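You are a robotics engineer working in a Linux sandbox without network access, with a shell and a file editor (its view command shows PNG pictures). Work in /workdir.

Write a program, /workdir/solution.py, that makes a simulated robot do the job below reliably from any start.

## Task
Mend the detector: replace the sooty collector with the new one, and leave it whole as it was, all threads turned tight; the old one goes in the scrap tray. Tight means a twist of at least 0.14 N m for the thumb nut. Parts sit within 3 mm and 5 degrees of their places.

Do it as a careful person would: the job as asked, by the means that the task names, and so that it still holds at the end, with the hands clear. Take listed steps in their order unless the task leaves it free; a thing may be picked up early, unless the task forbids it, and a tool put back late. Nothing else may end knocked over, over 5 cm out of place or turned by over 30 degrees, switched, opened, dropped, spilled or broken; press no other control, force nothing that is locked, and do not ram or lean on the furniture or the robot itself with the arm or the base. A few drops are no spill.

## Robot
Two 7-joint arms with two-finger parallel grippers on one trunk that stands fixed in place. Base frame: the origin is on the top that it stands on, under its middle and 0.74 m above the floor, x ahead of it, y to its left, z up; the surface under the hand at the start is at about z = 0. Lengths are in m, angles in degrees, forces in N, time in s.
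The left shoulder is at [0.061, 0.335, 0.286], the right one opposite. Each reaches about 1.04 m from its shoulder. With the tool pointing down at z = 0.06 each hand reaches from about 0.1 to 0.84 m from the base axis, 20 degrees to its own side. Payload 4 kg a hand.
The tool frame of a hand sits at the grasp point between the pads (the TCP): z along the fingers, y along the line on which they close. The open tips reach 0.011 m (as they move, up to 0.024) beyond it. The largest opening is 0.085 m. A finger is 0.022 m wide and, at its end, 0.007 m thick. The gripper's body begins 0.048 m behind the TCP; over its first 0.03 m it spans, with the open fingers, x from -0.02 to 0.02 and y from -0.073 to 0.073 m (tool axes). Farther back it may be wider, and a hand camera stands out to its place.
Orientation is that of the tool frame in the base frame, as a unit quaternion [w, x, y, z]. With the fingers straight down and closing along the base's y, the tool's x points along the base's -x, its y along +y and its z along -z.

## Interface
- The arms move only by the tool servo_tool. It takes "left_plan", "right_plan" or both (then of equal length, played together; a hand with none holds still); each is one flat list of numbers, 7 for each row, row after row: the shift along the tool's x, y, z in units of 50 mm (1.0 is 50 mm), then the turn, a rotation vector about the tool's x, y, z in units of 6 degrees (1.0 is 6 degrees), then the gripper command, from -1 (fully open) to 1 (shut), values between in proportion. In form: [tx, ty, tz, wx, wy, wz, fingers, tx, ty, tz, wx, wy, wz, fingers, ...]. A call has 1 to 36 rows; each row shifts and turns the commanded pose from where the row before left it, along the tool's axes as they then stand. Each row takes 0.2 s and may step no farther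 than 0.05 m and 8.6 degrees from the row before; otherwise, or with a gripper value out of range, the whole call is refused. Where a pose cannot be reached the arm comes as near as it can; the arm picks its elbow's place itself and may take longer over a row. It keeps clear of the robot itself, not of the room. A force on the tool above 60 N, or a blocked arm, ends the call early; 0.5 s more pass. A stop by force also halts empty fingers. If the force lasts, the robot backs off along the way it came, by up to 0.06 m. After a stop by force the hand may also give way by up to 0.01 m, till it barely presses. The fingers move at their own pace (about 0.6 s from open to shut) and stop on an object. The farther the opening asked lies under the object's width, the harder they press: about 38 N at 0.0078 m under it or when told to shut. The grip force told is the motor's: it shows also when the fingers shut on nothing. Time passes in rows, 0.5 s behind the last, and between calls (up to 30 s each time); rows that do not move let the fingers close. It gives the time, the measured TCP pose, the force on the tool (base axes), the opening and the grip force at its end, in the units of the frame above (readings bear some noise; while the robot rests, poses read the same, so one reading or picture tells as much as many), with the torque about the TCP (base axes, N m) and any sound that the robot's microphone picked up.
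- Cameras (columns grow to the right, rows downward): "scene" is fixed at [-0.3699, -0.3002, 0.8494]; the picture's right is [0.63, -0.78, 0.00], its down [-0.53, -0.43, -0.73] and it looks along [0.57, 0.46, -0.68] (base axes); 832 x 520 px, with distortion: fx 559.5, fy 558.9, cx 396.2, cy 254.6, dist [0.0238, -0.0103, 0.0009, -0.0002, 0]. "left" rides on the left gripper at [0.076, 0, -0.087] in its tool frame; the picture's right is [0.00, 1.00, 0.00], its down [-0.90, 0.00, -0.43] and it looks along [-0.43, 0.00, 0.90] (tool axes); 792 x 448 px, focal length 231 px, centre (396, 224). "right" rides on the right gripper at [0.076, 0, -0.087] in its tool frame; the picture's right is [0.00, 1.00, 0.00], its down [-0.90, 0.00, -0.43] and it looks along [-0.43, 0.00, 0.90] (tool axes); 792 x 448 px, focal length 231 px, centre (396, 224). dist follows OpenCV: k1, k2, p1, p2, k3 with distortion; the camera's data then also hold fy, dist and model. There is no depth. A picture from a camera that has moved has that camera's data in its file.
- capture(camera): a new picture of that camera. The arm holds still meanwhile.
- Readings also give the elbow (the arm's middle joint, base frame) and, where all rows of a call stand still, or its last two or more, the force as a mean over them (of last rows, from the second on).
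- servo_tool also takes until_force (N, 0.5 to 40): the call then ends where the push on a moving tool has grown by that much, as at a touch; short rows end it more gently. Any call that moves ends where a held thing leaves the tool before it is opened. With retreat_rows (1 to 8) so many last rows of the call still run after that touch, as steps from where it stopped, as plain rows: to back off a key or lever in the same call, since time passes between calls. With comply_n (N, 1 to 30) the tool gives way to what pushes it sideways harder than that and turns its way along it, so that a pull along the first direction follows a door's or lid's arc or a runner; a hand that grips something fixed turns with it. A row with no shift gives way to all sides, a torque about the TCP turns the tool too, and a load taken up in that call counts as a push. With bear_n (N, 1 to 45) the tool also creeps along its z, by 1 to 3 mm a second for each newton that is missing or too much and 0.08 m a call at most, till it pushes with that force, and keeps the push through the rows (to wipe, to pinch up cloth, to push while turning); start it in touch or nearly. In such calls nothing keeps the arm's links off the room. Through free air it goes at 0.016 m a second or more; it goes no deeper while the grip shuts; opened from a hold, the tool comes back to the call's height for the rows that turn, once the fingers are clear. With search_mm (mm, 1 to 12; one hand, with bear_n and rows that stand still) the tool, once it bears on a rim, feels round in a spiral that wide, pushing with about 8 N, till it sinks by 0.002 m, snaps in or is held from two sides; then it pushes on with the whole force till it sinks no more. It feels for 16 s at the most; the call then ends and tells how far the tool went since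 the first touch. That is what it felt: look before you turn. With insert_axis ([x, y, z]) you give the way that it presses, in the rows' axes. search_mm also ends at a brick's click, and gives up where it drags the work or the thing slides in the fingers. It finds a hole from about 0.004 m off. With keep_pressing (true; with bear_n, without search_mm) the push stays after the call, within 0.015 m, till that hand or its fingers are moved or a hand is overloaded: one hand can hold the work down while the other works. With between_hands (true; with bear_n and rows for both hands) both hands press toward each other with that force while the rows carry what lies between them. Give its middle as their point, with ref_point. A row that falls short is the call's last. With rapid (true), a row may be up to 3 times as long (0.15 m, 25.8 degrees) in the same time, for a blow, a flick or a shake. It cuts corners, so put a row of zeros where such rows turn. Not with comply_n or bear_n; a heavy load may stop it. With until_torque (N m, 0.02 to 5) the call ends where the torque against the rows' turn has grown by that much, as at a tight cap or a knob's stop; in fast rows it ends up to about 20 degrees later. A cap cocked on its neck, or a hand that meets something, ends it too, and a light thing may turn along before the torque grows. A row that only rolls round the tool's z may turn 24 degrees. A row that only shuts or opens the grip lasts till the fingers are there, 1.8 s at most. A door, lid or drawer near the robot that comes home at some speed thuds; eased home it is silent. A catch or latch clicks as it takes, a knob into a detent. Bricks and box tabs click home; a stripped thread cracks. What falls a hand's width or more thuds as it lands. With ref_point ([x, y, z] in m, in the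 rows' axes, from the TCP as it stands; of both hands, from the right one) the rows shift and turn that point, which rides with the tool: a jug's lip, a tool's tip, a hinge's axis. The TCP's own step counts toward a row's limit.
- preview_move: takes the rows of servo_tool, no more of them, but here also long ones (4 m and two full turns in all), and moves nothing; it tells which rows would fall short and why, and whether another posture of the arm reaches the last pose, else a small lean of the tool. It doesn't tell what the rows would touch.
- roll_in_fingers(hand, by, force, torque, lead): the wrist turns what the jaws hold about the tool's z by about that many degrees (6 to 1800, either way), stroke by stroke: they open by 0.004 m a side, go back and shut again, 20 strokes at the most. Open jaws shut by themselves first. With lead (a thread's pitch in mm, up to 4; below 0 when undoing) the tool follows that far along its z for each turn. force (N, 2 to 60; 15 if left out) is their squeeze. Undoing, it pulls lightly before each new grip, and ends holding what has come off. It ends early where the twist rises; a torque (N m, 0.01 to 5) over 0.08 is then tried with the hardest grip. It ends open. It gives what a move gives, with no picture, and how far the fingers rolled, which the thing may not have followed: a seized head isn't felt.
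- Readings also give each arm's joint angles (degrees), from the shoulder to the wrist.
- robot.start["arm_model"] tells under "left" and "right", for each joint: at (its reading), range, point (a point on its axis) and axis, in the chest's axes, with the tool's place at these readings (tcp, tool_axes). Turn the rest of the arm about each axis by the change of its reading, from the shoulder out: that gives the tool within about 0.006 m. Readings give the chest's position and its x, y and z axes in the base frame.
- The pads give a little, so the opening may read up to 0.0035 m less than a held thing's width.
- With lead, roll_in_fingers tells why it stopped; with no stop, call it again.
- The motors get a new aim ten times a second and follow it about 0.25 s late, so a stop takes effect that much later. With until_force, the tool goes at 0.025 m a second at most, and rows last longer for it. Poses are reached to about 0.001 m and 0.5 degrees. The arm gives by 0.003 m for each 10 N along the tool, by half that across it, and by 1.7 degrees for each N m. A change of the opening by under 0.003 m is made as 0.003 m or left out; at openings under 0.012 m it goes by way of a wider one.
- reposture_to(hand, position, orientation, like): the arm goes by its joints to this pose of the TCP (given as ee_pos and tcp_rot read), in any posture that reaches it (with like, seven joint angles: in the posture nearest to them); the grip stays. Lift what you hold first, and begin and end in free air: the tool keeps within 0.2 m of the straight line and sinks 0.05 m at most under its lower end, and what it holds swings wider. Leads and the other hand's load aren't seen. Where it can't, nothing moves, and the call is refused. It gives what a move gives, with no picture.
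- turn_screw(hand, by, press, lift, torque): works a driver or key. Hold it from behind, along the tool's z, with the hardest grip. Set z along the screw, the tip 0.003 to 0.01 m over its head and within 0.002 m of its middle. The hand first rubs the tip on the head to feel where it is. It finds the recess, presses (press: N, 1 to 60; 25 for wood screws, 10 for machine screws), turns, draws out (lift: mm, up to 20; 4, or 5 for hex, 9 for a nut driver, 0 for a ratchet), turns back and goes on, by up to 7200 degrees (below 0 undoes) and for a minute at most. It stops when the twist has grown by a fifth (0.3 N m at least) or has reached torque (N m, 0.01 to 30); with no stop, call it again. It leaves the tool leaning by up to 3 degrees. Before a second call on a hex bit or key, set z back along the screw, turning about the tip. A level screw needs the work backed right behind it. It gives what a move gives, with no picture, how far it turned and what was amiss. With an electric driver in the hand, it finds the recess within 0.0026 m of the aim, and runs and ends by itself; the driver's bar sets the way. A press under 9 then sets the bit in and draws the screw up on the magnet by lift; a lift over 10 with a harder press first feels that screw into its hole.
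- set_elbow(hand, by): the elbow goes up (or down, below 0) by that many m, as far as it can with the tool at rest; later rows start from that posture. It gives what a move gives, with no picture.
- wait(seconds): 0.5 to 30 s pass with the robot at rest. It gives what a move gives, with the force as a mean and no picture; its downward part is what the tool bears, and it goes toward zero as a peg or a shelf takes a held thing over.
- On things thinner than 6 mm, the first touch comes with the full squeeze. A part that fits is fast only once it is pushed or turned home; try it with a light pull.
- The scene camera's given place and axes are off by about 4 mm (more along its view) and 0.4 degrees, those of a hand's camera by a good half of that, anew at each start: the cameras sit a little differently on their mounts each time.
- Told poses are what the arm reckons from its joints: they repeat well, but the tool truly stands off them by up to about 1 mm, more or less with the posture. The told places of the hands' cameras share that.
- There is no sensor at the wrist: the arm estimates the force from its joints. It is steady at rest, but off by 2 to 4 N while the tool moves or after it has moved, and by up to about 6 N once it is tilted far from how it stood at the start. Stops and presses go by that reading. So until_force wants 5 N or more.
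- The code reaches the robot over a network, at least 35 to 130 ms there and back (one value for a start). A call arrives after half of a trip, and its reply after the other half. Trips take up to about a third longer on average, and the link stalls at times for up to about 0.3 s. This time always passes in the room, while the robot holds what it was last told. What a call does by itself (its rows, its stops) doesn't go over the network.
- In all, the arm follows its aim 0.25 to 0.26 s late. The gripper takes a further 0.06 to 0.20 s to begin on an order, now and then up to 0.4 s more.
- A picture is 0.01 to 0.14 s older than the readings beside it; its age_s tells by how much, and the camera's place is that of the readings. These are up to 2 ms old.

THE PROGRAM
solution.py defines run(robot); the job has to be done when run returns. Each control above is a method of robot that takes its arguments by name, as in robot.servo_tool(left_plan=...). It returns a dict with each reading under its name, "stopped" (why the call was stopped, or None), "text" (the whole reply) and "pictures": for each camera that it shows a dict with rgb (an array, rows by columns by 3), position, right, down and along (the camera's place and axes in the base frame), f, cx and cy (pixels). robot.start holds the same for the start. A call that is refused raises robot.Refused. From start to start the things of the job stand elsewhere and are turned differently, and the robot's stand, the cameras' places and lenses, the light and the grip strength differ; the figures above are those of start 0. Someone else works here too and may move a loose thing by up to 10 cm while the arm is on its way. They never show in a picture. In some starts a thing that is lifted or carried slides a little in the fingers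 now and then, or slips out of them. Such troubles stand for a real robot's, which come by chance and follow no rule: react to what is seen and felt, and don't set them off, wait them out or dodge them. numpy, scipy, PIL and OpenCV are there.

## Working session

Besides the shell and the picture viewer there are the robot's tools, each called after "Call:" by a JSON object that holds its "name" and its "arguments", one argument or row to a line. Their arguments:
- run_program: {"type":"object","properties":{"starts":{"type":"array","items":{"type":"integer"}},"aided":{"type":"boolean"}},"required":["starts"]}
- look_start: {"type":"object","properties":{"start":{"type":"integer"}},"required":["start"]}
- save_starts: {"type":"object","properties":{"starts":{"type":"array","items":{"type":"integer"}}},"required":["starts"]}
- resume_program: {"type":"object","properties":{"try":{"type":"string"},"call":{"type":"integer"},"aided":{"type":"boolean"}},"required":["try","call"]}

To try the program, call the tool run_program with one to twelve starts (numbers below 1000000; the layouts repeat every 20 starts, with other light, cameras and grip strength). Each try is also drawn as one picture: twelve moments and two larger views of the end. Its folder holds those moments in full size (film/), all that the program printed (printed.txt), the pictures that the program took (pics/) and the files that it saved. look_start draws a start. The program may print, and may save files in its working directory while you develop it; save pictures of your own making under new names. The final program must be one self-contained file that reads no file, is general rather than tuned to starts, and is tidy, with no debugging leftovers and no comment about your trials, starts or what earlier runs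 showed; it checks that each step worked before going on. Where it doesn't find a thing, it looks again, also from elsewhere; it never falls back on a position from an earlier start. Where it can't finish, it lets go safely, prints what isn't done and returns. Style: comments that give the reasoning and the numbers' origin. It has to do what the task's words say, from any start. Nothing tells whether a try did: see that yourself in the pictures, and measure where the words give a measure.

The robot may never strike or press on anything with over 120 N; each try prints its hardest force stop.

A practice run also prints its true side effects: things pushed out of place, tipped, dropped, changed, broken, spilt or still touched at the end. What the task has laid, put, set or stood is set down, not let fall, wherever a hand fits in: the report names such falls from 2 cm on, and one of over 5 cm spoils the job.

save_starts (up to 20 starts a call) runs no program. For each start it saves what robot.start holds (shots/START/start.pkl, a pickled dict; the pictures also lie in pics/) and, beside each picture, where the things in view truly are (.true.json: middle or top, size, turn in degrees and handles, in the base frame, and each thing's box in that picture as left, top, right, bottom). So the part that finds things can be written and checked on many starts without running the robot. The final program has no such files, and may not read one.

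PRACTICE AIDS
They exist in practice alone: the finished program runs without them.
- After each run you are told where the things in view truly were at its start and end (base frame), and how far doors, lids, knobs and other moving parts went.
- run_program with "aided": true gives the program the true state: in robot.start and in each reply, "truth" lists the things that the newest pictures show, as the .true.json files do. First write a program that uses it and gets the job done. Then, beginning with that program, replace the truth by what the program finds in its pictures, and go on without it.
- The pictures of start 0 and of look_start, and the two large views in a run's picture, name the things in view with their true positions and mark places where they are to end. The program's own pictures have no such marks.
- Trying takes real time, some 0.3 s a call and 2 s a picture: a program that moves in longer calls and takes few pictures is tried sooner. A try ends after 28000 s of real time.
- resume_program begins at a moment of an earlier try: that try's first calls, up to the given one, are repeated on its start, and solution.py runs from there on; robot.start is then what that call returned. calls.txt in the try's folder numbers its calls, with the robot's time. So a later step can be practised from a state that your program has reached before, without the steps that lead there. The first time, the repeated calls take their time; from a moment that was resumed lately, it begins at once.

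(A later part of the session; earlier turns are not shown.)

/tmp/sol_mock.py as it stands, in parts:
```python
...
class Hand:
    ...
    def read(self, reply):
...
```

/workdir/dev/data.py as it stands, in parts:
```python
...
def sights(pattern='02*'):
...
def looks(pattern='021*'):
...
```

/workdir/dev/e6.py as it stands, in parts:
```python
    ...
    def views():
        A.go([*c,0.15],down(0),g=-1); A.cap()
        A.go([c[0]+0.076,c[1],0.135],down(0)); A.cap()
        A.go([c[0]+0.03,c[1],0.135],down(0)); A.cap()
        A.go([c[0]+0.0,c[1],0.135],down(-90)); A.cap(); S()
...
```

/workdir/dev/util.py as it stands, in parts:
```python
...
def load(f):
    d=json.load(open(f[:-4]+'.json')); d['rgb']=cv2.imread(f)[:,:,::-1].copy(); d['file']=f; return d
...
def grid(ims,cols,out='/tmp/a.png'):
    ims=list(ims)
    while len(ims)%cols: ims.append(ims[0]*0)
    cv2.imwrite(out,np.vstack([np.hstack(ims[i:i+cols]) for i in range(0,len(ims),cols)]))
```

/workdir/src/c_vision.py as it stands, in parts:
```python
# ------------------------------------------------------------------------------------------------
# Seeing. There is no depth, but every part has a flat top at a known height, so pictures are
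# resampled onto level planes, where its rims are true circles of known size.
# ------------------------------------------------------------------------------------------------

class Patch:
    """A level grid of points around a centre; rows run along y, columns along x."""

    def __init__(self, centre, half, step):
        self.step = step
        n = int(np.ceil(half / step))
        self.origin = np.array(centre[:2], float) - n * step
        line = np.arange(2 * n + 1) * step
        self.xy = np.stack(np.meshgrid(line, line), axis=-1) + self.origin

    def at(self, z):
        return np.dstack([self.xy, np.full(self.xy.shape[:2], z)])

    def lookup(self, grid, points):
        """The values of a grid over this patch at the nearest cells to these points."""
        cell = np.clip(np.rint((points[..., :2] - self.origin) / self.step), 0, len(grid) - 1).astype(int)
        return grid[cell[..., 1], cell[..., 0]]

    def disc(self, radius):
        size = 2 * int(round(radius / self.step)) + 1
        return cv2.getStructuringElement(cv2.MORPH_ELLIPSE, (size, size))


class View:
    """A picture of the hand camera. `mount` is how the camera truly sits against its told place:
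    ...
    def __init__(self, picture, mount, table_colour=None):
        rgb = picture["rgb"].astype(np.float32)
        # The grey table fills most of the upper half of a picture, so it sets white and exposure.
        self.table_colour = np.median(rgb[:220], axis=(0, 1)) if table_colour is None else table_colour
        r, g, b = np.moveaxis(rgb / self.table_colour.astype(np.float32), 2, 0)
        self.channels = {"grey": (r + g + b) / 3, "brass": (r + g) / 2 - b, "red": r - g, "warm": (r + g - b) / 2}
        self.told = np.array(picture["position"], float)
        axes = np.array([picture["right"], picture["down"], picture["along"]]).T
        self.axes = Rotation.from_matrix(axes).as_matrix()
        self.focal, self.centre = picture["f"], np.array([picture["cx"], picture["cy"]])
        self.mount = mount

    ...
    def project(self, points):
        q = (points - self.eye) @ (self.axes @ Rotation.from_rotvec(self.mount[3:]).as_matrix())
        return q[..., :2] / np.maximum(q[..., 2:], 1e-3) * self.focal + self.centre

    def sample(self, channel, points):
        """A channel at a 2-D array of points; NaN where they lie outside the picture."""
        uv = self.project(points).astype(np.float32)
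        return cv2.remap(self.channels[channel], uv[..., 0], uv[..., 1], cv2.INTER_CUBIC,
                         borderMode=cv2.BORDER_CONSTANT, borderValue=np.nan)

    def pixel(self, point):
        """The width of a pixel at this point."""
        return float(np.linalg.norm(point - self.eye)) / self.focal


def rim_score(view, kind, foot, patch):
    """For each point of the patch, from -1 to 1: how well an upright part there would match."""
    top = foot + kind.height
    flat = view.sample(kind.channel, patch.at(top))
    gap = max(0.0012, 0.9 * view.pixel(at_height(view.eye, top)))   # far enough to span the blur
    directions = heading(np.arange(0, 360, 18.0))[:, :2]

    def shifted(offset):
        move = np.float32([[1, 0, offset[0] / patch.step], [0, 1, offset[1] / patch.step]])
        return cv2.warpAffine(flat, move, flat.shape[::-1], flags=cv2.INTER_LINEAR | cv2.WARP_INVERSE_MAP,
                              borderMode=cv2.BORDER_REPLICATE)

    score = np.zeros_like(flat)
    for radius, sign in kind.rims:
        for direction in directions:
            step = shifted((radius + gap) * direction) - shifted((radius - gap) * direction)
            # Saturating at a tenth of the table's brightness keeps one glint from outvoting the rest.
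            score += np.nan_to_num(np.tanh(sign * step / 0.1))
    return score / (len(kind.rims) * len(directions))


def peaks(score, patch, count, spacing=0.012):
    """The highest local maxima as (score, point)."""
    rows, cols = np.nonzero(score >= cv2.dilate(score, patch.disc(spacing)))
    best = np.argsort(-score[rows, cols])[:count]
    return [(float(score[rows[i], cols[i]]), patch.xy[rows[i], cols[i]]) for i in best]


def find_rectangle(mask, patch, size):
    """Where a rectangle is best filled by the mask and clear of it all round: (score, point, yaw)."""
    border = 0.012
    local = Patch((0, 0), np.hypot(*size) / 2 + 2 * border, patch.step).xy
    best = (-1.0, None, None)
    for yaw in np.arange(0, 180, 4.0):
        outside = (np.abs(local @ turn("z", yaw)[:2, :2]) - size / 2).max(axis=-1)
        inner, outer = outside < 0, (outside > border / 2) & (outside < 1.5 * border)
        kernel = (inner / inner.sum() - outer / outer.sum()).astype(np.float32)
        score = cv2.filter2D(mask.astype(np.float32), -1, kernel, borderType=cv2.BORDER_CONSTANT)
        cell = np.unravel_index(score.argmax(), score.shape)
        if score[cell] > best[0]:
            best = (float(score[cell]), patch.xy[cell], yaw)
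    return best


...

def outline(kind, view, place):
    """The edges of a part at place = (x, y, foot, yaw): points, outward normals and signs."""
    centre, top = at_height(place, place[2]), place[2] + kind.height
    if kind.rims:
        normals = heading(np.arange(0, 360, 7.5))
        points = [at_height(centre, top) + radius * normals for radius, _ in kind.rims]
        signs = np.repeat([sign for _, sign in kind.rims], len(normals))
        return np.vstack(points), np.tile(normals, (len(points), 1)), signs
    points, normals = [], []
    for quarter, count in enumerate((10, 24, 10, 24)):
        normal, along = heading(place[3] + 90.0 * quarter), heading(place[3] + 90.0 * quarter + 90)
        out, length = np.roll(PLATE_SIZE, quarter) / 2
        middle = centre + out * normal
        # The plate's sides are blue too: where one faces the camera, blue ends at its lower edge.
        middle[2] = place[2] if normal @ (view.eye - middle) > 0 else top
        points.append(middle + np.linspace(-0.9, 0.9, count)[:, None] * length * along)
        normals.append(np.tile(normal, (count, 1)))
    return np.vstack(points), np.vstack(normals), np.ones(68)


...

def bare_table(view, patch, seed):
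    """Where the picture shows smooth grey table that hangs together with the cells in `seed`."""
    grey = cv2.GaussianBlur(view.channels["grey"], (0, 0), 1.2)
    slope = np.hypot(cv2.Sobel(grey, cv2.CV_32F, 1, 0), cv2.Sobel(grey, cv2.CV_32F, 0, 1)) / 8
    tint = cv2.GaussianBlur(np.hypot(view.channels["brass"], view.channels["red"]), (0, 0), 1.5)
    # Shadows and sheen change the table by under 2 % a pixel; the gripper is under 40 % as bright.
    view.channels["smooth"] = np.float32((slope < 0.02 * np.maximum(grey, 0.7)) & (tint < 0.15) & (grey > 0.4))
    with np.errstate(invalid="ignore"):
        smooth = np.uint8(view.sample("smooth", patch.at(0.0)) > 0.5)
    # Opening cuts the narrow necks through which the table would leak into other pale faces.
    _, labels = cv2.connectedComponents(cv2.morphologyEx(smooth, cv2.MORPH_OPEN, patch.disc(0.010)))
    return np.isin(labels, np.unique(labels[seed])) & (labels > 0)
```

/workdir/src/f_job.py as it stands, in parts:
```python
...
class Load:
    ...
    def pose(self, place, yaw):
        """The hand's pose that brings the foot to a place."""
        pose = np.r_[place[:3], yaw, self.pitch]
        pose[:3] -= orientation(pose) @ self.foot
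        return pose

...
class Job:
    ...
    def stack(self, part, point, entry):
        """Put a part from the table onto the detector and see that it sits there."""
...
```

```bash
cd /workdir && cat > src/a_head.py <<'EOF'
"""Replace the sooty collector of the flame detector and put the detector together again.

From the bottom up the detector is: base, lower insulator ring, collector, upper ring, chimney,
clamp plate and two thumb nuts. One hand takes it apart down to the collector, stands the parts on
bare table, sets the old collector into the scrap tray and builds the stack up again on the new one.
All places come from the camera on that hand. Lengths are in m and angles in degrees.
"""
from dataclasses import dataclass, replace
from functools import cached_property

import cv2
import numpy as np
from scipy import ndimage
from scipy.optimize import least_squares
from scipy.spatial.transform import Rotation

UP = np.array([0.0, 0.0, 1.0])


class Failure(Exception):
    """A step that could not be done; the text says which."""


class Lost(Exception):
    """The part is not, or no longer, between the fingers."""


def turn(yaw, tilt=0.0):
    """The rotation by `tilt` about y and then by `yaw` about z: it leans z toward that yaw."""
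    (cy, ct), (sy, st) = np.cos(np.radians([yaw, tilt])), np.sin(np.radians([yaw, tilt]))
    return np.array([[cy * ct, -sy, cy * st], [sy * ct, cy, sy * st], [-st, 0.0, ct]])


def heading(degrees):
    """The level unit vectors at these angles from the base's x."""
    a = np.radians(degrees)
    return np.stack([np.cos(a), np.sin(a), np.zeros_like(a)], axis=-1)


def wrap(degrees, period=360.0):
    return (degrees + period / 2) % period - period / 2


def unit(vectors):
    return vectors / np.maximum(np.linalg.norm(vectors, axis=-1, keepdims=True), 1e-12)


def raised(pose, z):
    """The same point, place or pose at another height."""
    return np.r_[pose[:2], z, pose[3:]]


def apart(a, b):
    """The distance of two points as seen from above."""
    return float(np.hypot(a[0] - b[0], a[1] - b[1]))

EOF
cat > src/b_parts.py <<'EOF'

# ------------------------------------------------------------------------------------------------
# The parts. Sizes were measured with the hand camera and the jaws; heights count from a part's foot.
# A part's place is (x, y, z, yaw, tilt): the middle of its foot, and how its axis leans.
# ------------------------------------------------------------------------------------------------

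@dataclass(frozen=True)
class Kind:
    sections: tuple    # coaxial cylinders as (radius, from, to); the plate's radius is half its width
    width: float       # what the jaws read when they hold it upright
    reach: float       # how far below its top the fingertips may go, short of a shoulder or the table
    seat: float        # the height of its foot when it is in place on the detector
    entry: float       # the height of its foot when it first meets the detector on its way down
    channel: str       # the colour channel in which its top stands out
    rims: tuple = ()   # circles on its top face: (radius, +1 if it gets brighter outward, else -1)
    foot_bore: float = 0.0
    tilts: tuple = (0.0,)   # at which it can rest: on its foot, on two of its edges, on its top

    @property
    def height(self):
        return max(top for _, _, top in self.sections)

    @property
    def radius(self):
        return max(radius for radius, _, _ in self.sections)

    def span(self, tilt):
        """How far below and above the middle of its foot it reaches at a tilt."""
        side, _, up = turn(0, tilt)[:, 2]
        corners = [h * up + s * radius * side for radius, *ends in self.sections for h in ends for s in (-1, 1)]
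        return -min(corners), max(corners)

    def resting(self, spot, yaw=0.0, tilt=0.0):
        """Its place when it rests with its middle over a spot (x, y, z) of a level face."""
        back = self.height / 2 * turn(yaw, tilt)[:2, 2]
        return np.array([*(spot[:2] - back), spot[2] + self.span(tilt)[0], yaw, tilt])

    def spot(self, place):
        """The reverse of `resting`."""
        ahead = self.height / 2 * turn(*place[3:])[:2, 2]
        return np.array([*(place[:2] + ahead), place[2] - self.span(place[4])[0]])


NUT = Kind(((0.006, 0, 0.006), (0.011, 0.004, 0.014)), width=0.0216, reach=0.0115, seat=0.090, entry=0.099,
           channel="warm", rims=((0.0032, 1), (0.0105, -1)), foot_bore=0.0034, tilts=(0.0, 40.0, 90.0, 180.0))
PLATE = Kind(((0.021, 0, 0.010),), width=0.042, reach=0.0095, seat=0.080, entry=0.116, channel="brass")
CHIMNEY = Kind(((0.022, 0, 0.030), (0.014, 0.020, 0.066)), width=0.028, reach=0.032, seat=0.050, entry=0.092,
               channel="grey", rims=((0.0094, 1), (0.013, -1)), foot_bore=0.017, tilts=(0.0, 90.0, 102.5, 180.0))
RING = Kind(((0.015, 0, 0.014),), width=0.0292, reach=0.012, seat=0.059, entry=0.092,
            channel="grey", rims=((0.0082, 1), (0.0149, -1)), foot_bore=0.0082, tilts=(0.0, 90.0))
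COLLECTOR = Kind(((0.008, 0, 0.044), (0.013, 0.008, 0.011)), width=0.0152, reach=0.029, seat=0.048, entry=0.056,
                 channel="grey", rims=((0.00485, 1), (0.0072, -1)), foot_bore=0.005, tilts=(0.0, 98.5, 180.0))
SOOTY = replace(COLLECTOR, rims=((0.00485, 1), (0.0076, 1)))      # darker than what lies around it

PLATE_SIZE = np.array([0.128, 0.042])
BLOCK_SIZE, BLOCK_TOP = np.array([0.140, 0.064]), 0.030
STUD_OFFSET = 0.050       # each stud from the detector's axis
NUT_LOOSE = 0.096         # the foot of a nut that is off its thread and rests on the stud's plain tip
TRAY_SIZE, TRAY_RIM, TRAY_FLOOR = np.array([0.130, 0.100]), 0.026, 0.004

EOF
python - <<'EOF'
s=open('/workdir/src_old/c_vision.py').read()
a=s.index('def rim_score'); b=s.index('def peaks'); c=s.index('def find_rectangle'); d=s.index('def outline'); e=s.index('def bare_table')
head=s[:a]; rect=s[c:d]; bare=s[e:]
head=head.replace('''# Seeing. There is no depth, but every part has a flat top at a known height, so pictures are
# resampled onto level planes, where its rims are true circles of known size.''','''# Seeing. There is no depth, but the parts' shapes and the heights of what they rest on are known,
# so their edges are drawn into the picture for each place in question and compared with it.''')
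head=head.replace('''        r, g, b = np.moveaxis(rgb / self.table_colour.astype(np.float32), 2, 0)
''','''        self.rgb = rgb / self.table_colour.astype(np.float32)
        r, g, b = np.moveaxis(self.rgb, 2, 0)
''')
head=head.replace('''        return float(np.linalg.norm(point - self.eye)) / self.focal
''','''        return float(np.linalg.norm(point - self.eye)) / self.focal

    @cached_property
    def edges(self):
        """Four numbers a pixel: the direction across an edge with its angle doubled, so that it is
        the same whichever side is brighter, and the plain direction toward the brighter side."""
        smooth = cv2.GaussianBlur(np.sqrt(self.rgb), (0, 0), 0.6)     # the root lifts dark parts
        dx, dy = (cv2.Sobel(smooth, cv2.CV_32F, *order) / 8 for order in ((1, 0), (0, 1)))
        doubled = np.dstack([(dx * dx - dy * dy).mean(axis=2), (2 * dx * dy).mean(axis=2)])
        slope = np.linalg.norm(doubled, axis=2, keepdims=True) ** 0.5
        # Against the steepest slope nearby only an edge's crest counts in full, and grain hardly at all.
        scale = cv2.dilate(slope, np.ones((3, 3)))[..., None] + EDGE_FLOOR
        return np.float32(np.dstack([unit(doubled) * slope, dx.mean(axis=2), dy.mean(axis=2)]) / scale)
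''')
head=head.replace('class Patch:','EDGE_FLOOR = 0.015\n\n\nclass Patch:')
rect=rect.replace('turn("z", yaw)','turn(yaw)')
new='''def outline(kind, place, eye):
    """The edges of a round part that show from the eye: points, tangents, and which are a bore's.
    The points count from its foot; a bore's tangents run anticlockwise as seen from the eye."""
    axes = turn(*place[3:])
    eye = axes.T @ (eye - place[:3])
    edges = []

    def circle(radius, h, bore=False):
        out = heading(np.linspace(0, 360, 8 + int(radius / 0.0007), endpoint=False))
        edges.append((radius * out + h * UP, np.cross(UP, out) * np.sign(eye[2] - h), np.full(len(out), bore)))

    circle(kind.rims[0][0], kind.height, bore=True)
    circle(kind.foot_bore, 0.0, bore=True)
    for radius, low, high in kind.sections:
        circle(radius, low)
        circle(radius, high)
        for side in (-1, 1):
            line = side * radius * unit(np.cross(UP, eye)) + np.outer(np.arange(low + 0.002, high, 0.003), UP)
            # Seen end on, a side line has no length and no direction.
            keep = np.linalg.norm(unit(eye)[:2]) > 0.35
            edges.append((line[:len(line) * keep], np.tile(UP, (len(line) * keep, 1)), np.zeros(len(line) * keep, bool)))
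    points, tangents, bore = (np.concatenate(column) for column in zip(*edges))
    rays = points[:, None] + np.geomspace(0.001, 0.06, 14)[:, None] * unit(eye - points)[:, None]
    out, h = np.hypot(rays[..., 0], rays[..., 1]), rays[..., 2]
    hidden = np.any([((out < r - 0.0002) & (h > low) & (h < high)).any(axis=1) for r, low, high in kind.sections], axis=0)
    return points[~hidden] @ axes.T, tangents[~hidden] @ axes.T, bore[~hidden]


def match(view, kind, spots, yaw, tilt):
    """For each of these spots, which lie close together: how well a part resting there would match,
    from 0 (by chance) to 1 (sharp edges all along its outline, and its bore dark)."""
    middle = spots.mean(axis=0)
    place = kind.resting(middle, yaw, tilt)
    points, tangents, bore = outline(kind, place, view.eye)
    points = points + place[:3]
    along = unit(view.project(points + 0.001 * tangents) - view.project(points))
    across = along[:, ::-1] * [-1, 1]
    doubled = np.c_[across[:, 0] ** 2 - across[:, 1] ** 2, 2 * across.prod(axis=1)]
    wanted = np.c_[doubled * ~bore[:, None], across * bore[:, None]]
    uv = np.float32(view.project(points + (spots - middle)[:, None]))
    found = cv2.remap(view.edges, uv[..., 0], uv[..., 1], cv2.INTER_LINEAR)
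    return found.reshape(len(spots), -1) @ wanted.ravel() / len(points)


def best_places(views, kind, spots, attitudes, count=1):
    """The (score, place) that match all the views best, at least 0.015 apart."""
    tiles = np.unique(np.floor((spots - spots.min(axis=0)) / 0.05), axis=0, return_inverse=True)[1].ravel()
    scores = np.zeros((len(spots), len(attitudes)))
    for tile in np.unique(tiles):
        for column, attitude in enumerate(attitudes):
            scores[tiles == tile, column] = np.mean(
                [match(view, kind, spots[tiles == tile], *attitude) for view in views], axis=0)
    found = []
    for _ in range(count):
        row, column = np.unravel_index(scores.argmax(), scores.shape)
        found.append((float(scores[row, column]), kind.resting(spots[row], *attitudes[column])))
        scores[np.linalg.norm(spots - spots[row], axis=1) < 0.015] = -1
    return found


def attitudes(kind, step):
    """Each (yaw, tilt) in which a round part can rest."""
    return [(yaw, tilt) for tilt in kind.tilts for yaw in (np.arange(0, 360, step) if tilt % 180 else (0.0,))]


'''
fit='''def top_edges(kind, view, place):
    """The edges by which an upright part is measured: points, outward normals and signs."""
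    top = place[2] + kind.height
    if kind.rims:
        normals = heading(np.arange(0, 360, 7.5))
        points = [raised(place[:3], top) + radius * normals for radius, _ in kind.rims]
        signs = np.repeat([sign for _, sign in kind.rims], len(normals))
        return np.vstack(points), np.tile(normals, (len(points), 1)), signs
    points, normals = [], []
    for quarter, count in enumerate((10, 24, 10, 24)):
        normal, along = heading(place[3] + 90.0 * quarter), heading(place[3] + 90.0 * quarter + 90)
        out, length = np.roll(PLATE_SIZE, quarter) / 2
        middle = place[:3] + out * normal
        # The plate's sides are blue too: where one faces the camera, blue ends at its lower edge.
        middle[2] = place[2] if normal @ (view.eye - middle) > 0 else top
        points.append(middle + np.linspace(-0.9, 0.9, count)[:, None] * length * along)
        normals.append(np.tile(normal, (count, 1)))
    return np.vstack(points), np.vstack(normals), np.ones(68)


class Edges:
    """The picture's edges next to those of a part's top, looked for within `reach` across them."""

    def __init__(self, view, kind, place, reach):
        self.view, self.kind = view, kind
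        points, normals, self.signs = top_edges(kind, view, place)
        step, margin = 0.0001, 8
        offsets = np.arange(-round(reach / step) - margin, round(reach / step) + margin + 1) * step
        profiles = view.sample(kind.channel, points[:, None] + offsets[:, None] * normals[:, None])
        slopes = np.nan_to_num(ndimage.gaussian_filter1d(profiles, 3, axis=1, order=1, mode="nearest"))
        slopes = (slopes * self.signs[:, None])[:, margin:-margin]
        best = slopes.argmax(axis=1)
        found = points + offsets[best + margin, None] * normals
        self.pixels = view.project(found)
        self.across = unit(view.project(found + step * np.cross(UP, normals)) - self.pixels)[:, ::-1] * [1, -1]
        self.outward = np.sign(((view.project(found + step * normals) - self.pixels) * self.across).sum(axis=1))
        # An edge counts in full from 8 % of the table's brightness a pixel; grain makes about 2 %.
        contrast = slopes.max(axis=1) / step * view.pixel(points[0])
        self.weights = np.clip(contrast / 0.08, 0, 1) * ((best > 0) & (best < slopes.shape[1] - 1))

    def misses(self, place, bloom):
        """In pixels. Blur makes bright faces look wider all round, by `bloom` pixels."""
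        drawn = self.view.project(top_edges(self.kind, self.view, place)[0])
        return ((drawn - self.pixels) * self.across).sum(axis=1) - bloom * self.signs * self.outward

    def residuals(self, place, bloom):
        """Damped beyond a third of a pixel, so that stray edges pull no harder than good ones."""
        misses = self.misses(place, bloom)
        return self.weights * misses / np.sqrt(1 + np.abs(misses) / 0.3)

    def agreement(self, place, bloom):
        return float(np.mean(self.weights * (np.abs(self.misses(place, bloom)) < 0.7)))


def fit(views, kind, place):
    """Refine an upright part's place on the edges of its top; also gives the share that agree.
    One view can't tell height from distance, so the height is set free only with several."""
    start = np.array([*place[:4], 0.0])
    doubt = np.array([0.02, 0.02, 0.001 if len(views) > 1 else 0.00001, 20.0, 0.3])
    x = start
    for reach in (0.002, 0.0012) if kind.rims else (0.006, 0.003, 0.0012):
        edges = [Edges(view, kind, x, reach) for view in views]
        x = least_squares(lambda v: np.concatenate([e.residuals(v, v[4]) for e in edges] + [(v - start) / doubt]),
                          x, x_scale=doubt).x
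    return np.r_[x[:4], 0.0], float(np.mean([e.agreement(x, x[4]) for e in edges]))


def calibrate(views, centre, yaw):
    """Fit the camera's mount together with the places of both nuts and the chimney.

    Turning the hand about the vertical shows the mount's sideways error; the studs' known
    distance gives the scale and with it the camera's height. Returns the three points and the
    share of edges that agree.
    """
    kinds, mount = (NUT, NUT, CHIMNEY), views[0].mount
    points = [centre + side * STUD_OFFSET * heading(yaw)[:2] for side in (-1, 1, 0)]
    # Each picture alone first, as the raw mount may be off by more than an edge search reaches.
    edges = []
    for view in views:
        for kind, point in zip(kinds, points):
            top = replace(kind, sections=((kind.rims[1][0], kind.height - 0.001, kind.height),), foot_bore=0.0)
            spots = Patch(point, 0.012, 0.001).at(kind.seat + kind.height - 0.001).reshape(-1, 3)
            guess = best_places([view], top, spots, [(0.0, 0.0)])[0][1]
            edges.append(Edges(view, kind, fit([view], kind, guess)[0], 0.0012))

    def places(x):
        mount[:] = x[:6]
        return [np.array([*x[6 + 2 * i:8 + 2 * i], kind.seat, 0]) for i, kind in enumerate(kinds)] * len(views)

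    def residuals(x):
        span = np.linalg.norm(x[6:8] - x[8:10]) - 2 * STUD_OFFSET
        priors = np.r_[x[:3] / 0.004, x[3:6] / 0.005, span / 0.00005, x[12] / 0.3]
        return np.concatenate([e.residuals(place, x[12]) for e, place in zip(edges, places(x))] + [priors])

    x = least_squares(residuals, np.r_[mount, np.ravel(points), 0], x_scale=np.r_[np.full(12, 0.001), 0.3]).x
    agree = np.mean([e.agreement(place, x[12]) for e, place in zip(edges, places(x))])
    return x[6:12].reshape(3, 2), float(agree)


'''
open('/workdir/src/c_vision.py','w').write(head.rstrip()+'\n\n\n'+new+rect+fit+bare)
EOF
cat > dev/vis.py <<'EOF'
import sys,importlib.util,glob; sys.path.insert(0,'/workdir/dev')
from data import *
def module(pat='[a-c]'):
    src=''.join(open(f).read() for f in sorted(glob.glob(f'/workdir/src/{pat}_*.py'))); fn=f'/tmp/sol_{os.getpid()}.py'; open(fn,'w').write(src)
    spec=importlib.util.spec_from_file_location('solv',fn); S=importlib.util.module_from_spec(spec); sys.modules['solv']=S; spec.loader.exec_module(S); return S
S=module()
KIND={'thumb nut':S.NUT,'detector chimney':S.CHIMNEY,'insulator ring':S.RING,'new collector':S.COLLECTOR,'sooty collector':S.SOOTY}
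def view(s): return S.View(load(s['file']),s['mount'].copy(),s['colour'])
def draw(v,kind,place,size=200):
    pts,tan,bore=S.outline(kind,place,v.eye); uv=v.project(pts+place[:3]); c=(uv.max(0)+uv.min(0))/2; w=int(max(uv.max(0)-uv.min(0))*1.4)+4
    im=np.clip(v.rgb*130,0,255).astype(np.uint8)[:,:,::-1].copy(); k=size/w
    M=np.array([[k,0,size/2-k*c[0]],[0,k,size/2-k*c[1]]]); out=cv2.warpAffine(im,M,(size,size),flags=cv2.INTER_CUBIC)
    for p,b in zip(uv@M[:,:2].T+M[:,2],bore): cv2.circle(out,tuple(int(round(x)) for x in p),1,(0,255,0) if b else (0,0,255),-1)
    return out
def cases(pattern,maxd=0.3,zmax=0.04):
    for s in looks(pattern):
        v=None
        for t in s['truth'] or []:
            if t['name'] in KIND and 'centre' in t and t['centre'][2]<zmax:
                c=np.array(t['centre']); d=np.linalg.norm(c-s['told'])
                if d>maxd: continue
                v=v or view(s); u,w=v.project(c)
                if 60<u<730 and 30<w<235: yield s,v,t,d
EOF
cat > /tmp/t.py <<'EOF'
import sys,time; sys.path.insert(0,'/workdir/dev')
from vis import *
ims=[]; rows=[]; cnt={}
for s,v,t,d in cases('021*',0.27):
    k=KIND[t['name']]; key=(t['name'],t['tilt']>8 and t['tilt'],s['run']); cnt[key]=cnt.get(key,0)+1
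    if cnt[key]>(3 if t['tilt']>8 else 1): continue
    spots=S.Patch(t['centre'],0.008,0.0008).at(0).reshape(-1,3); t0=time.time()
    res=[S.best_places([v],k,spots,[a for a in S.attitudes(k,12) if a[1]==tl])[0] for tl in k.tilts]
    b=max(res,key=lambda r:r[0]); err=(k.spot(b[1])[:2]-t['centre'][:2])*1e3
    print(s['run'][4:],os.path.basename(s['file'])[:3],t['name'][:9],'t',t['tilt'],f'd{d:.2f}',' '.join(f'{tl:.0f}:{r[0]:.2f}' for tl,r in zip(k.tilts,res)),err.round(1),f'{time.time()-t0:.1f}s')
    ims.append(draw(v,k,b[1],160))
grid(ims[:54],9)
EOF
python /tmp/t.py
```

```text
start13 019 new colle t 0 d0.24 0:0.52 98:0.18 180:0.24 [0.  0.8] 0.1s
start13 125 thumb nut t 180 d0.25 0:0.50 40:0.48 90:0.31 180:0.53 [-0.8 -0.8] 0.2s
start13 143 thumb nut t 180 d0.26 0:0.48 40:0.47 90:0.33 180:0.55 [-0.8 -0.8] 0.2s
start13 160 thumb nut t 180 d0.24 0:0.43 40:0.41 90:0.29 180:0.51 [-0.8 -0.8] 0.2s
start15 027 new colle t 0 d0.24 0:0.47 98:0.18 180:0.31 [0. 0.] 0.1s
start15 240 thumb nut t 0 d0.21 0:0.64 40:0.49 90:0.30 180:0.42 [ 0.8 -1.6] 0.2s
start15 248 insulator t 0 d0.20 0:0.70 90:0.32 [ 0.  -0.8] 0.1s
start2 013 new colle t 0 d0.27 0:0.49 98:0.21 180:0.29 [2.4 0.8] 0.1s
start3 085 thumb nut t 0 d0.25 0:0.63 40:0.50 90:0.34 180:0.44 [1.6 0.8] 0.2s
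start4 022 new colle t 0 d0.26 0:0.53 98:0.20 180:0.28 [1.6 2.4] 0.1s
start4 192 detector  t 0 d0.23 0:0.55 90:0.21 102:0.21 180:0.13 [0.  3.2] 0.3s
start4 196 thumb nut t 0 d0.26 0:0.70 40:0.54 90:0.34 180:0.49 [0.8 3.2] 0.2s
start4 196 thumb nut t 90 d0.27 0:0.26 40:0.31 90:0.36 180:0.22 [1.6 3.2] 0.1s
start4 205 thumb nut t 90 d0.26 0:0.30 40:0.33 90:0.38 180:0.33 [1.6 1.6] 0.2s
start4 209 thumb nut t 90 d0.23 0:0.27 40:0.37 90:0.41 180:0.31 [1.6 1.6] 0.2s
start7 085 thumb nut t 0 d0.23 0:0.58 40:0.43 90:0.28 180:0.38 [1.6 0.8] 0.2s
start7 120 new colle t 0 d0.25 0:0.52 98:0.19 180:0.28 [1.6 2.4] 0.1s
start7 185 thumb nut t 180 d0.23 0:0.63 40:0.57 90:0.21 180:0.59 [0.  2.4] 0.2s
start7 190 thumb nut t 180 d0.24 0:0.62 40:0.55 90:0.28 180:0.52 [1.6 2.4] 0.2s
start7 194 thumb nut t 180 d0.24 0:0.61 40:0.51 90:0.29 180:0.54 [0.8 2.4] 0.2s
start8 023 new colle t 0 d0.24 0:0.59 98:0.20 180:0.26 [ 0.8 -0.8] 0.1s
start8 237 insulator t 0 d0.24 0:0.70 90:0.30 [0. 0.] 0.1s
start8 242 detector  t 0 d0.25 0:0.47 90:0.16 102:0.16 180:0.26 [ 0.  -0.8] 0.2s
start8 242 sooty col t 0 d0.26 0:0.68 98:0.19 180:0.37 [0.8 0. ] 0.1s
start8 246 thumb nut t 180 d0.25 0:0.60 40:0.48 90:0.36 180:0.58 [ 0.  -1.6] 0.2s
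start8 246 thumb nut t 0 d0.26 0:0.64 40:0.53 90:0.32 180:0.48 [ 0.8 -0.8] 0.1s
start8 263 thumb nut t 180 d0.24 0:0.67 40:0.55 90:0.31 180:0.60 [ 0.8 -0.8] 0.2s
start8 279 thumb nut t 180 d0.20 0:0.61 40:0.51 90:0.32 180:0.58 [ 0.8 -1.6] 0.2s
start9 013 new colle t 0 d0.24 0:0.41 98:0.17 180:0.27 [-1.6  0.8] 0.1s
start9 082 thumb nut t 0 d0.22 0:0.69 40:0.58 90:0.28 180:0.52 [-2.4  0. ] 0.2s
```

View /tmp/a.png

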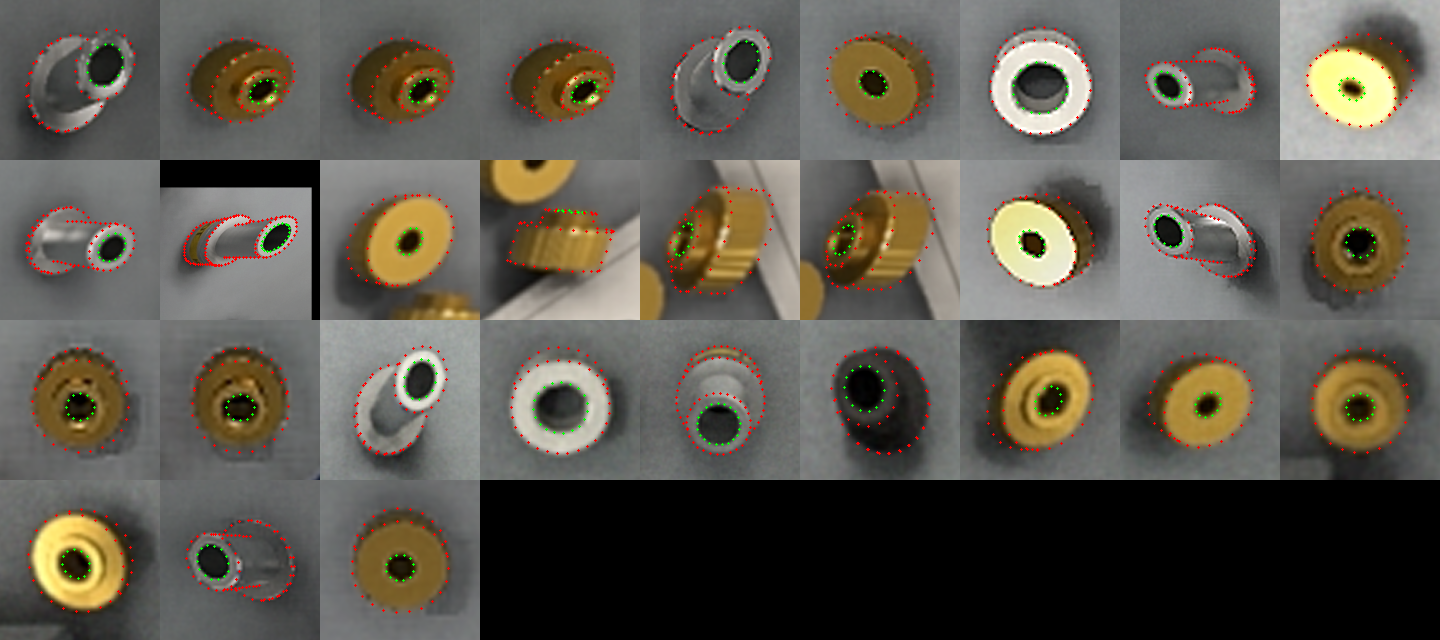

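```bash
cd /workdir && for r in runs/020_start{5,14,11,1} runs/019_start{5,1,6}; do echo == $r; grep -v preview $r/log.txt | grep -B1 -E "in hand" | grep -v "^--" | paste - - | awk '{$1="";$2="";print}' | sed -e 's/sight //' -e 's/\[[^]]*\] [0-9]* t=[0-9]* in hand [a-z ]*//' | cut -c1-70 | paste - - ; done 2>/dev/null; grep -hE " (down|spiral) " runs/0{19,20}*/log.txt | grep -v "set down" | cut -d' ' -f3- | cut -c1-70 | sort | head -50
```

```text
== runs/020_start5
  first thumb nut 0.97 0.77 [-1.0 -0.2 -0.0 0.0]	  second thumb nut 1.00 1.00 [-0.6 0.7 -0.0 0.0]
  clamp plate 0.98 0.98 [2.0 -0.7 -0.0 -0.3]	  chimney 0.98 0.61 [2.1 -1.1 -1.0 0.0]
  insulator ring 0.97 0.69 [1.9 -0.3 -0.9 0.0]	  new collector 0.37 0.12 None
  insulator ring 0.98 0.78 [1.1 0.4 -0.7 0.0]	  chimney 0.95 0.56 [1.2 0.2 -0.1 0.0]
  clamp plate 0.98 0.97 [1.3 0.7 -0.4 -0.2]	  first thumb nut 0.97 0.76 [2.5 -0.2 -0.0 0.0]
  second thumb nut 0.98 0.72 [3.0 -0.1 -0.2 0.0]	
== runs/020_start14
  first thumb nut 0.98 0.80 [-0.2672 -0.3626 -0.0087 0.0000]	  second thumb nut 1.00 0.94 [-0.2370 0.5328 -0.0048 0.0000]
  clamp plate 0.98 0.96 [1.0 -0.9 -0.5 -0.0]	  chimney 0.89 0.57 [0.8 -1.4 -1.5 0.0]
  insulator ring 0.90 0.70 [0.3250 -0.1799 -0.6284 0.0000]	  new collector 1.00 0.89 [0.9 -5.6 -6.0 0.0]
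  insulator ring 0.98 0.83 [0.3753 -0.0228 -0.5655 0.0000]	  chimney 0.85 0.53 [0.8 -0.7 -0.2 0.0]
  clamp plate 0.98 0.98 [0.9 0.6 -0.2 -0.3]	  first thumb nut 0.82 0.75 [1.4 -0.5 -0.0 0.0]
  second thumb nut 0.92 0.80 [0.7 -0.2 -0.0 0.0]	
== runs/020_start11
  first thumb nut 1.00 0.90 [-0.5775 -0.2439 0.0117 0.0000]	  second thumb nut 1.00 0.94 [-1.0 -0.3 -0.0 0.0]
  clamp plate 0.99 0.96 [-0.5 -1.3 -0.1 -0.2]	  chimney 0.85 0.72 [0.7 -2.6 -2.5 0.0]
  insulator ring 0.85 0.53 [-1.9 -0.4 0.0 0.0]	
== runs/020_start1
  first thumb nut 1.00 0.92 [-0.6 1.2 0.0 0.0]	  second thumb nut 1.00 0.96 [-0.1 1.2 -0.0 0.0]
  clamp plate 0.99 1.00 [-1.5 -0.8 -0.7 -0.0]	  chimney 0.98 0.85 [-4.7 1.4 -2.9 0.0]
  insulator ring 0.58 0.68 [0.9 1.4 -2.9 0.0]	  new collector 1.00 0.88 [4.7 1.7 -4.0 0.0]
  insulator ring 1.00 0.85 [-0.1 1.3 -0.7 0.0]	  chimney 0.91 0.57 [0.1 0.9 -0.1 0.0]
  clamp plate 1.02 1.00 [-0.6 0.9 -0.0 -0.2]	  first thumb nut 1.00 0.90 [0.6 0.2 0.0 0.0]
  second thumb nut 1.00 0.93 [-0.6 1.2 0.2 0.0]	
== runs/019_start5
  first thumb nut 1.00 0.88 [0.2 1.0 0.0 0.0]	  second thumb nut 0.98 0.78 [-0.7 -0.0 -0.1 0.0]
  clamp plate 0.97 0.91 [1.2 0.2 -0.5 0.0]	  chimney 0.92 0.51 [1.2 -1.4 -0.1 0.0]
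== runs/019_start1
  first thumb nut 0.99 0.89 [-0.8 0.5 0.0 0.0]	
== runs/019_start6
  first thumb nut 0.97 0.90 [-0.9 -0.1 -0.0 0.0]	  second thumb nut 0.99 0.95 [2.6 0.1 -0.0 0.0]
  clamp plate 0.91 0.96 [1.3 0.4 -4.1 -0.2]	  chimney 0.89 0.57 [1.4 0.5 -0.1 0.0]
  insulator ring 0.91 0.77 [1.1 1.1 -0.4 0.0]	
down chimney [-0.0964 0.0146 16.5 0.0629 0.2272]
down chimney [-0.4147 0.2131 4.5 -0.2588 -0.0863]
down chimney [0.3216 0.2231 -1.0 0.1274 0.0000]
down clamp plate [-0.0816 0.1124 34.3 0.0313 -0.1465]
down clamp plate [0.6 -0.4 -0.7 -0.1 -0.2]
down clamp plate [0.9 0.2 35.1 0.2 0.2]
down first thumb nut [-0.8 0.2 1.0 0.2 -0.1]
down first thumb nut [0.7 -0.2 0.3 0.1 0.1]
down first thumb nut [0.9 -0.3 -0.1 -0.1 -0.4]
down insulator ring [0.3 1.1 31.3 -0.0 0.0]
down insulator ring [0.3480 -0.1582 -4.4 0.0605 0.0791]
down insulator ring [0.4437 -0.0073 30.1 -0.3509 0.0141]
down new collector [-0.7 0.0 3.9 0.1 0.0]
down new collector [0.0255 -0.1176 -0.1881 0.1888 0.1793]
down new collector [0.2071 -0.4560 3.8 -0.1503 -0.0807]
down second thumb nut [-0.1634 -0.0010 0.7171 -0.2145 -0.2675]
down second thumb nut [-0.5494 -0.4552 1.2 0.0177 0.1547]
down second thumb nut [0.4 0.7 -1.6 -0.4 -0.0]
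spiral [-0.1 -1.9 -1.0 0.8 0.2]
spiral [-0.2 0.9 18.1 0.6 -0.0]
spiral [-0.4 -4.7 -5.9 -0.2 0.2]
spiral [-0.9 2.6 -1.7 -0.3 -0.9]
spiral [-1.1 1.8 -0.4 0.5 -0.3]
spiral [-6.4 -2.8 1.8 0.6 -0.5]
spiral [0.0184 -0.1876 -0.5024 -1.1 0.0960]
spiral [2.5 -0.7 -1.2 2.8 0.2]
spiral [3.8 2.0 -2.5 0.1 -0.2]
```

```bash
cd /workdir && grep -v preview runs/020_start5/log.txt | sed -n '/STEP screwing on the first/,$p' | cut -c1-170 | head -44; grep -v preview runs/020_start5/log.txt | sed -n '/STEP fitting the new/,/STEP fitting the chim/p' | cut -c1-170
```

```text
259 t=481 STEP screwing on the first nut
      T new c[0.138, 0.085, 0.07]y16.0t0 detec[0.138, 0.085, 0.083]y-119.0t0 clamp[0.138, 0.086, 0.085]y-91.0t0 thumb[0.242, 0.076, 0.007]y70.0t0 thumb[0.24, 0.14, 0.007]
265 t=488 sight first thumb nut 0.97 0.80 [0.2411 0.1399 0.0001 89.9]
269 t=492 sight first thumb nut 0.99 0.82 [0.2408 0.1397 0.0000 89.9]
269 t=492 two views first thumb nut [0.2409 0.1398 0.0001 89.9] [0.2409 0.1401 0.0274 -134.7 -0.1058]
      T thumb[0.242, 0.076, 0.007]y70.0t0 thumb[0.24, 0.14, 0.007]y21.0t0
275 t=502 sight first thumb nut 0.97 0.76 [0.1414 0.0349 0.1153 171.3]
275 t=502 in hand first thumb nut [2.5 -0.2 -0.0 0.0]
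      T thumb[0.242, 0.076, 0.007]y70.0t0 thumb[0.139, 0.035, 0.122]y147.0t0
276 t=503 aim [-0.2873 0.2419 10.0 0.2624 0.1302]
277 t=504 aim [0.5127 0.1419 5.4 -0.3098 -0.1489]
278 t=505 down first thumb nut [0.7 -0.2 0.3 0.1 0.1]
      T thumb[0.242, 0.076, 0.007]y70.0t0 thumb[0.138, 0.035, 0.103]y148.0t0
292    reply ['stopped in row 7 (right hand): the torque grew by the amount asked; the commanded pose is now the measured one']
292 t=591 torque 2224.41 [0.1382 0.0355 0.1150 -120.7 -0.0857] 0.02
      T thumb[0.242, 0.076, 0.007]y70.0t0 thumb[0.138, 0.035, 0.096]y-76.0t0
295    reply ['stopped in row 3 (right hand): the torque grew by the amount asked; the commanded pose is now the measured one']
295 t=597 slow 2226.59 stopped in row 3 (right hand): the torque grew by the amount asked; the commanded pose is  [0.1397 0.0349 0.1169 -10.4 -0.0208] 0.02
      T thumb[0.242, 0.076, 0.007]y70.0t0 thumb[0.138, 0.035, 0.096]y-76.0t0
297 t=600 STEP screwing on the second nut
      T new c[0.138, 0.085, 0.07]y16.0t0 detec[0.138, 0.085, 0.083]y-119.0t0 clamp[0.138, 0.086, 0.085]y-91.0t1 thumb[0.242, 0.076, 0.007]y70.0t0 thumb[0.138, 0.035, 0.09
302 t=607 sight second thumb nut 0.97 0.76 [0.2438 0.0767 -0.0004 149.9]
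306 t=611 sight second thumb nut 0.97 0.75 [0.2428 0.0762 -0.0004 149.9]
306 t=611 two views second thumb nut [0.2445 0.0772 0.0019 149.9] [0.2436 0.0769 0.0265 -150.1 0.1994]
      T thumb[0.242, 0.076, 0.007]y70.0t0 thumb[0.138, 0.035, 0.096]y-76.0t0
312 t=622 sight second thumb nut 0.98 0.72 [0.1427 0.1346 0.1146 275.5]
312 t=622 in hand second thumb nut [3.0 -0.1 -0.2 0.0]
      T thumb[0.142, 0.135, 0.12]y-133.0t1 thumb[0.138, 0.035, 0.096]y-76.0t0
313 t=623 aim [-0.2494 -0.2552 10.2 -0.4402 0.1539]
314 t=624 aim [-0.0494 -0.0552 5.5 0.1315 -0.2104]
315 t=625 down second thumb nut [-0.5494 -0.4552 1.2 0.0177 0.1547]
      T thumb[0.138, 0.135, 0.103]y-133.0t0 thumb[0.138, 0.035, 0.096]y-76.0t0
328    reply ['stopped in row 5 (right hand): the torque grew by the amount asked; the commanded pose is now the measured one']
328 t=705 torque 1973.03 [0.1391 0.1339 0.1149 -47.6 0.0000] 0.02
      T thumb[0.138, 0.135, 0.097]y-62.0t0 thumb[0.138, 0.035, 0.096]y-76.0t0
331    reply ['stopped in row 4 (right hand): the torque grew by the amount asked; the commanded pose is now the measured one']
331 t=711 slow 1976.47 stopped in row 4 (right hand): the torque grew by the amount asked; the commanded pose is  [0.1394 0.1351 0.1171 1.8 0.3400] 0.02
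      T thumb[0.138, 0.135, 0.097]y-62.0t0 thumb[0.138, 0.035, 0.096]y-76.0t0
333 t=713 STEP tightening the first nut again
      T new c[0.138, 0.085, 0.07]y16.0t0 detec[0.138, 0.085, 0.083]y-119.0t0 clamp[0.138, 0.086, 0.085]y-91.0t0 thumb[0.138, 0.135, 0.097]y-62.0t0 thumb[0.138, 0.035, 0.0
338 t=717 sight first thumb nut 1.00 1.00 [0.1391 0.0347 0.0900 0.0000]
342 t=721 sight first thumb nut 1.00 0.98 [0.1395 0.0352 0.0900 0.0000]
343    reply ['stopped in row 3 (right hand): the torque grew by the amount asked; the commanded pose is now the measured one']
343 t=722 torque 3.75 [0.1383 0.0351 0.1163 24.5 0.3604] 0.02
169 t=325 STEP fitting the new collector
      T new c[0.056, -0.145, 0.022]y26.0t0 insul[0.289, 0.027, 0.007]y-59.0t0 detec[0.033, 0.109, 0.033]y-105.0t0 clamp[0.242, 0.236, 0.005]y-30.0t0 thumb[0.242, 0.076, 0
173 t=331 sight new collector 0.97 0.57 [0.0575 -0.1453 -0.0001 0.0000]
177 t=335 sight new collector 0.60 0.51 [0.0572 -0.1447 -0.0001 0.0000]
177 t=335 two views new collector [0.0575 -0.1447 -0.0006 0.0000] [0.0581 -0.1450 0.0469 60.0 11.9]
      T new c[0.056, -0.145, 0.022]y26.0t0
183 t=343 sight new collector 0.37 0.12 [0.1309 0.0894 0.0703 -74.7]
183 t=343 in hand new collector None
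      T new c[0.138, 0.086, 0.093]y-20.0t0 sooty[0.183, -0.057, 0.026]y-90.0t0
184 t=344 aim [0.5255 0.2824 15.2 -0.2634 -0.0384]
185 t=345 aim [-0.2 -0.7 11.4 -0.3 -0.3]
186 t=348 down new collector [0.0255 -0.1176 -0.1881 0.1888 0.1793]
      T new c[0.138, 0.085, 0.07]y-20.0t0 sooty[0.183, -0.057, 0.026]y-90.0t0
190 t=351 sight new collector 0.44 0.42 [0.1390 0.0847 0.0480 90.0]
190 t=351 stacked new collector None [0.1393 0.0849 0.0478 -74.8]
      T new c[0.138, 0.085, 0.07]y-20.0t0 sooty[0.183, -0.057, 0.026]y-90.0t0
190 t=351 STEP fitting the insulator ring
      T insul[0.138, 0.085, 0.049]y-90.0t0 new c[0.138, 0.085, 0.07]y-20.0t0 detec[0.033, 0.109, 0.033]y-105.0t0 clamp[0.242, 0.236, 0.005]y-30.0t0 thumb[0.242, 0.076, 0.
195 t=356 sight insulator ring 1.00 0.96 [0.2911 0.0275 -0.0009 150.3]
199 t=361 sight insulator ring 1.00 0.95 [0.2921 0.0274 -0.0010 150.3]
199 t=361 two views insulator ring [0.2912 0.0276 -0.0001 150.3] [0.2916 0.0278 0.0260 -15.1 0.0451]
      T insul[0.289, 0.027, 0.007]y-59.0t0
205 t=368 sight insulator ring 0.98 0.78 [0.1393 0.0854 0.1067 135.1]
205 t=368 in hand insulator ring [1.1 0.4 -0.7 0.0]
      T insul[0.138, 0.085, 0.049]y-90.0t0 insul[0.137, 0.086, 0.115]y-90.0t0
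206 t=369 aim [-0.4563 -0.3073 40.2 0.1163 0.0137]
207 t=370 aim [0.5437 0.2927 35.8 -0.3508 -0.0128]
208 t=372 down insulator ring [0.4437 -0.0073 30.1 -0.3509 0.0141]
      T insul[0.138, 0.085, 0.049]y-90.0t0 insul[0.138, 0.085, 0.097]y-90.0t0
209    reply ['the right tool went since the first touch: [0.0022, -0.0005, 0.0]']
209 t=390 spiral [2.5 -0.7 -1.2 2.8 0.2]
213 t=394 sight insulator ring 0.50 0.55 [0.1404 0.0855 0.0590 90.0]
213 t=394 stacked insulator ring None [0.1419 0.0845 0.0579 137.8]
      T insul[0.138, 0.085, 0.049]y-82.0t0 insul[0.139, 0.085, 0.066]y-87.0t0
213 t=394 STEP fitting the chimney
```

```bash
cd /workdir && ls runs/020_start5/pics | grep png | tr '\n' ' ' && python - <<'EOF'
import sys; sys.path.insert(0,'/workdir/dev')
from data import *
S=[s for s in sights('020_start5')]
ims=[]
for a,b in zip(S,S[1:]):
    if b['held'] and not a['held']:
        for s in (a,b):
            im=cv2.imread(s['file'])[150:310,316:476]; im=cv2.resize(im,None,fx=1.5,fy=1.5,interpolation=cv2.INTER_CUBIC).copy()
            for y in range(0,240,30): cv2.line(im,(0,y),(12,y),(0,255,0))
            cv2.line(im,(120,0),(120,240),(0,255,0)); cv2.putText(im,os.path.basename(s['file'])[:3],(20,14),0,0.5,(0,255,255),1); ims.append(im)
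        p=load(b['file']); R=np.array([p['right'],p['down'],p['along']])
        print(b['name'],'pose',b['pose'].round(4),'told cam',b['told'],'cam-pose',(np.array(b['told'])-b['pose'][:3]).round(4), np.linalg.norm((np.array(b['told'])-b['pose'][:3])[:2]).round(4), np.linalg.norm((np.array(a['told'])-a['pose'][:3])[:2]).round(4))
grid(ims,6)
EOF
```

```text
000_left.png 000_right.png 000_scene.png 004_right.png 009_right.png 014_right.png 019_right.png 023_right.png 028_right.png 036_right.png 040_right.png 075_right.png 086_right.png 090_right.png 118_right.png 128_right.png 132_right.png 139_right.png 149_right.png 153_right.png 160_right.png 169_right.png 174_right.png 180_right.png 190_right.png 194_right.png 201_right.png 209_right.png 214_right.png 220_right.png 227_right.png 233_right.png 237_right.png 243_right.png 252_right.png 257_right.png 261_right.png 267_right.png 277_right.png 282_right.png 286_right.png 292_right.png 301_right.png 308_right.png 312_right.png 318_right.png 349_right.png 353_right.png 359_right.png 388_right.png 392_right.png first thumb nut pose [ 2.420000e-01  1.399000e-01  6.780000e-02 -1.799999e+02  1.146000e-01] told cam [0.3186 0.1395 0.1549] cam-pose [ 0.0766 -0.0004  0.0871] 0.0766 0.0762
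second thumb nut pose [ 2.429000e-01  7.610000e-02  6.630000e-02 -2.101282e+02  3.318000e-01] told cam [0.3087 0.0381 0.1536] cam-pose [ 0.0658 -0.038   0.0873] 0.076 0.0759
clamp plate pose [  0.2421   0.2362   0.0644 -30.2687  -0.332 ] told cam [0.1772 0.2745 0.1508] cam-pose [-0.0649  0.0383  0.0864] 0.0754 0.0757
chimney pose [ 3.41000e-02  1.08600e-01  1.08800e-01 -6.01006e+01  9.91000e-02] told cam [-0.0022  0.1742  0.1958] cam-pose [-0.0363  0.0656  0.087 ] 0.075 0.0751
insulator ring pose [ 2.89300e-01  2.76000e-02  6.46000e-02 -3.02689e+01  2.09000e-02] told cam [0.2251 0.0662 0.1514] cam-pose [-0.0642  0.0386  0.0868] 0.0749 0.075
new collector pose [ 0.1387  0.086   0.1178 15.2763 11.9607] told cam [0.0853 0.0719 0.2182] cam-pose [-0.0534 -0.0141  0.1004] 0.0552 0.0554
insulator ring pose [ 1.38400e-01  8.47000e-02  1.33500e-01 -4.49224e+01  4.38000e-02] told cam [0.0859 0.1379 0.2205] cam-pose [-0.0525  0.0532  0.087 ] 0.0747 0.0744
chimney pose [ 1.41300e-01  8.48000e-02  1.75300e-01 -7.48857e+01 -6.97000e-02] told cam [0.1228 0.1583 0.2618] cam-pose [-0.0185  0.0735  0.0865] 0.0758 0.0754
clamp plate pose [ 1.40100e-01  8.51000e-02  1.54800e-01 -8.98388e+01 -2.42600e-01] told cam [0.1415 0.1611 0.2414] cam-pose [0.0014 0.076  0.0866] 0.076 0.0754
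first thumb nut pose [ 0.1387  0.0353  0.1424 -8.7193 -0.2634] told cam [0.0647 0.0474 0.229 ] cam-pose [-0.074   0.0121  0.0866] 0.075 0.0766
second thumb nut pose [ 0.1405  0.1347  0.1392  5.5017 -0.011 ] told cam [0.066  0.1271 0.226 ] cam-pose [-0.0745 -0.0076  0.0868] 0.0749 0.0763
```

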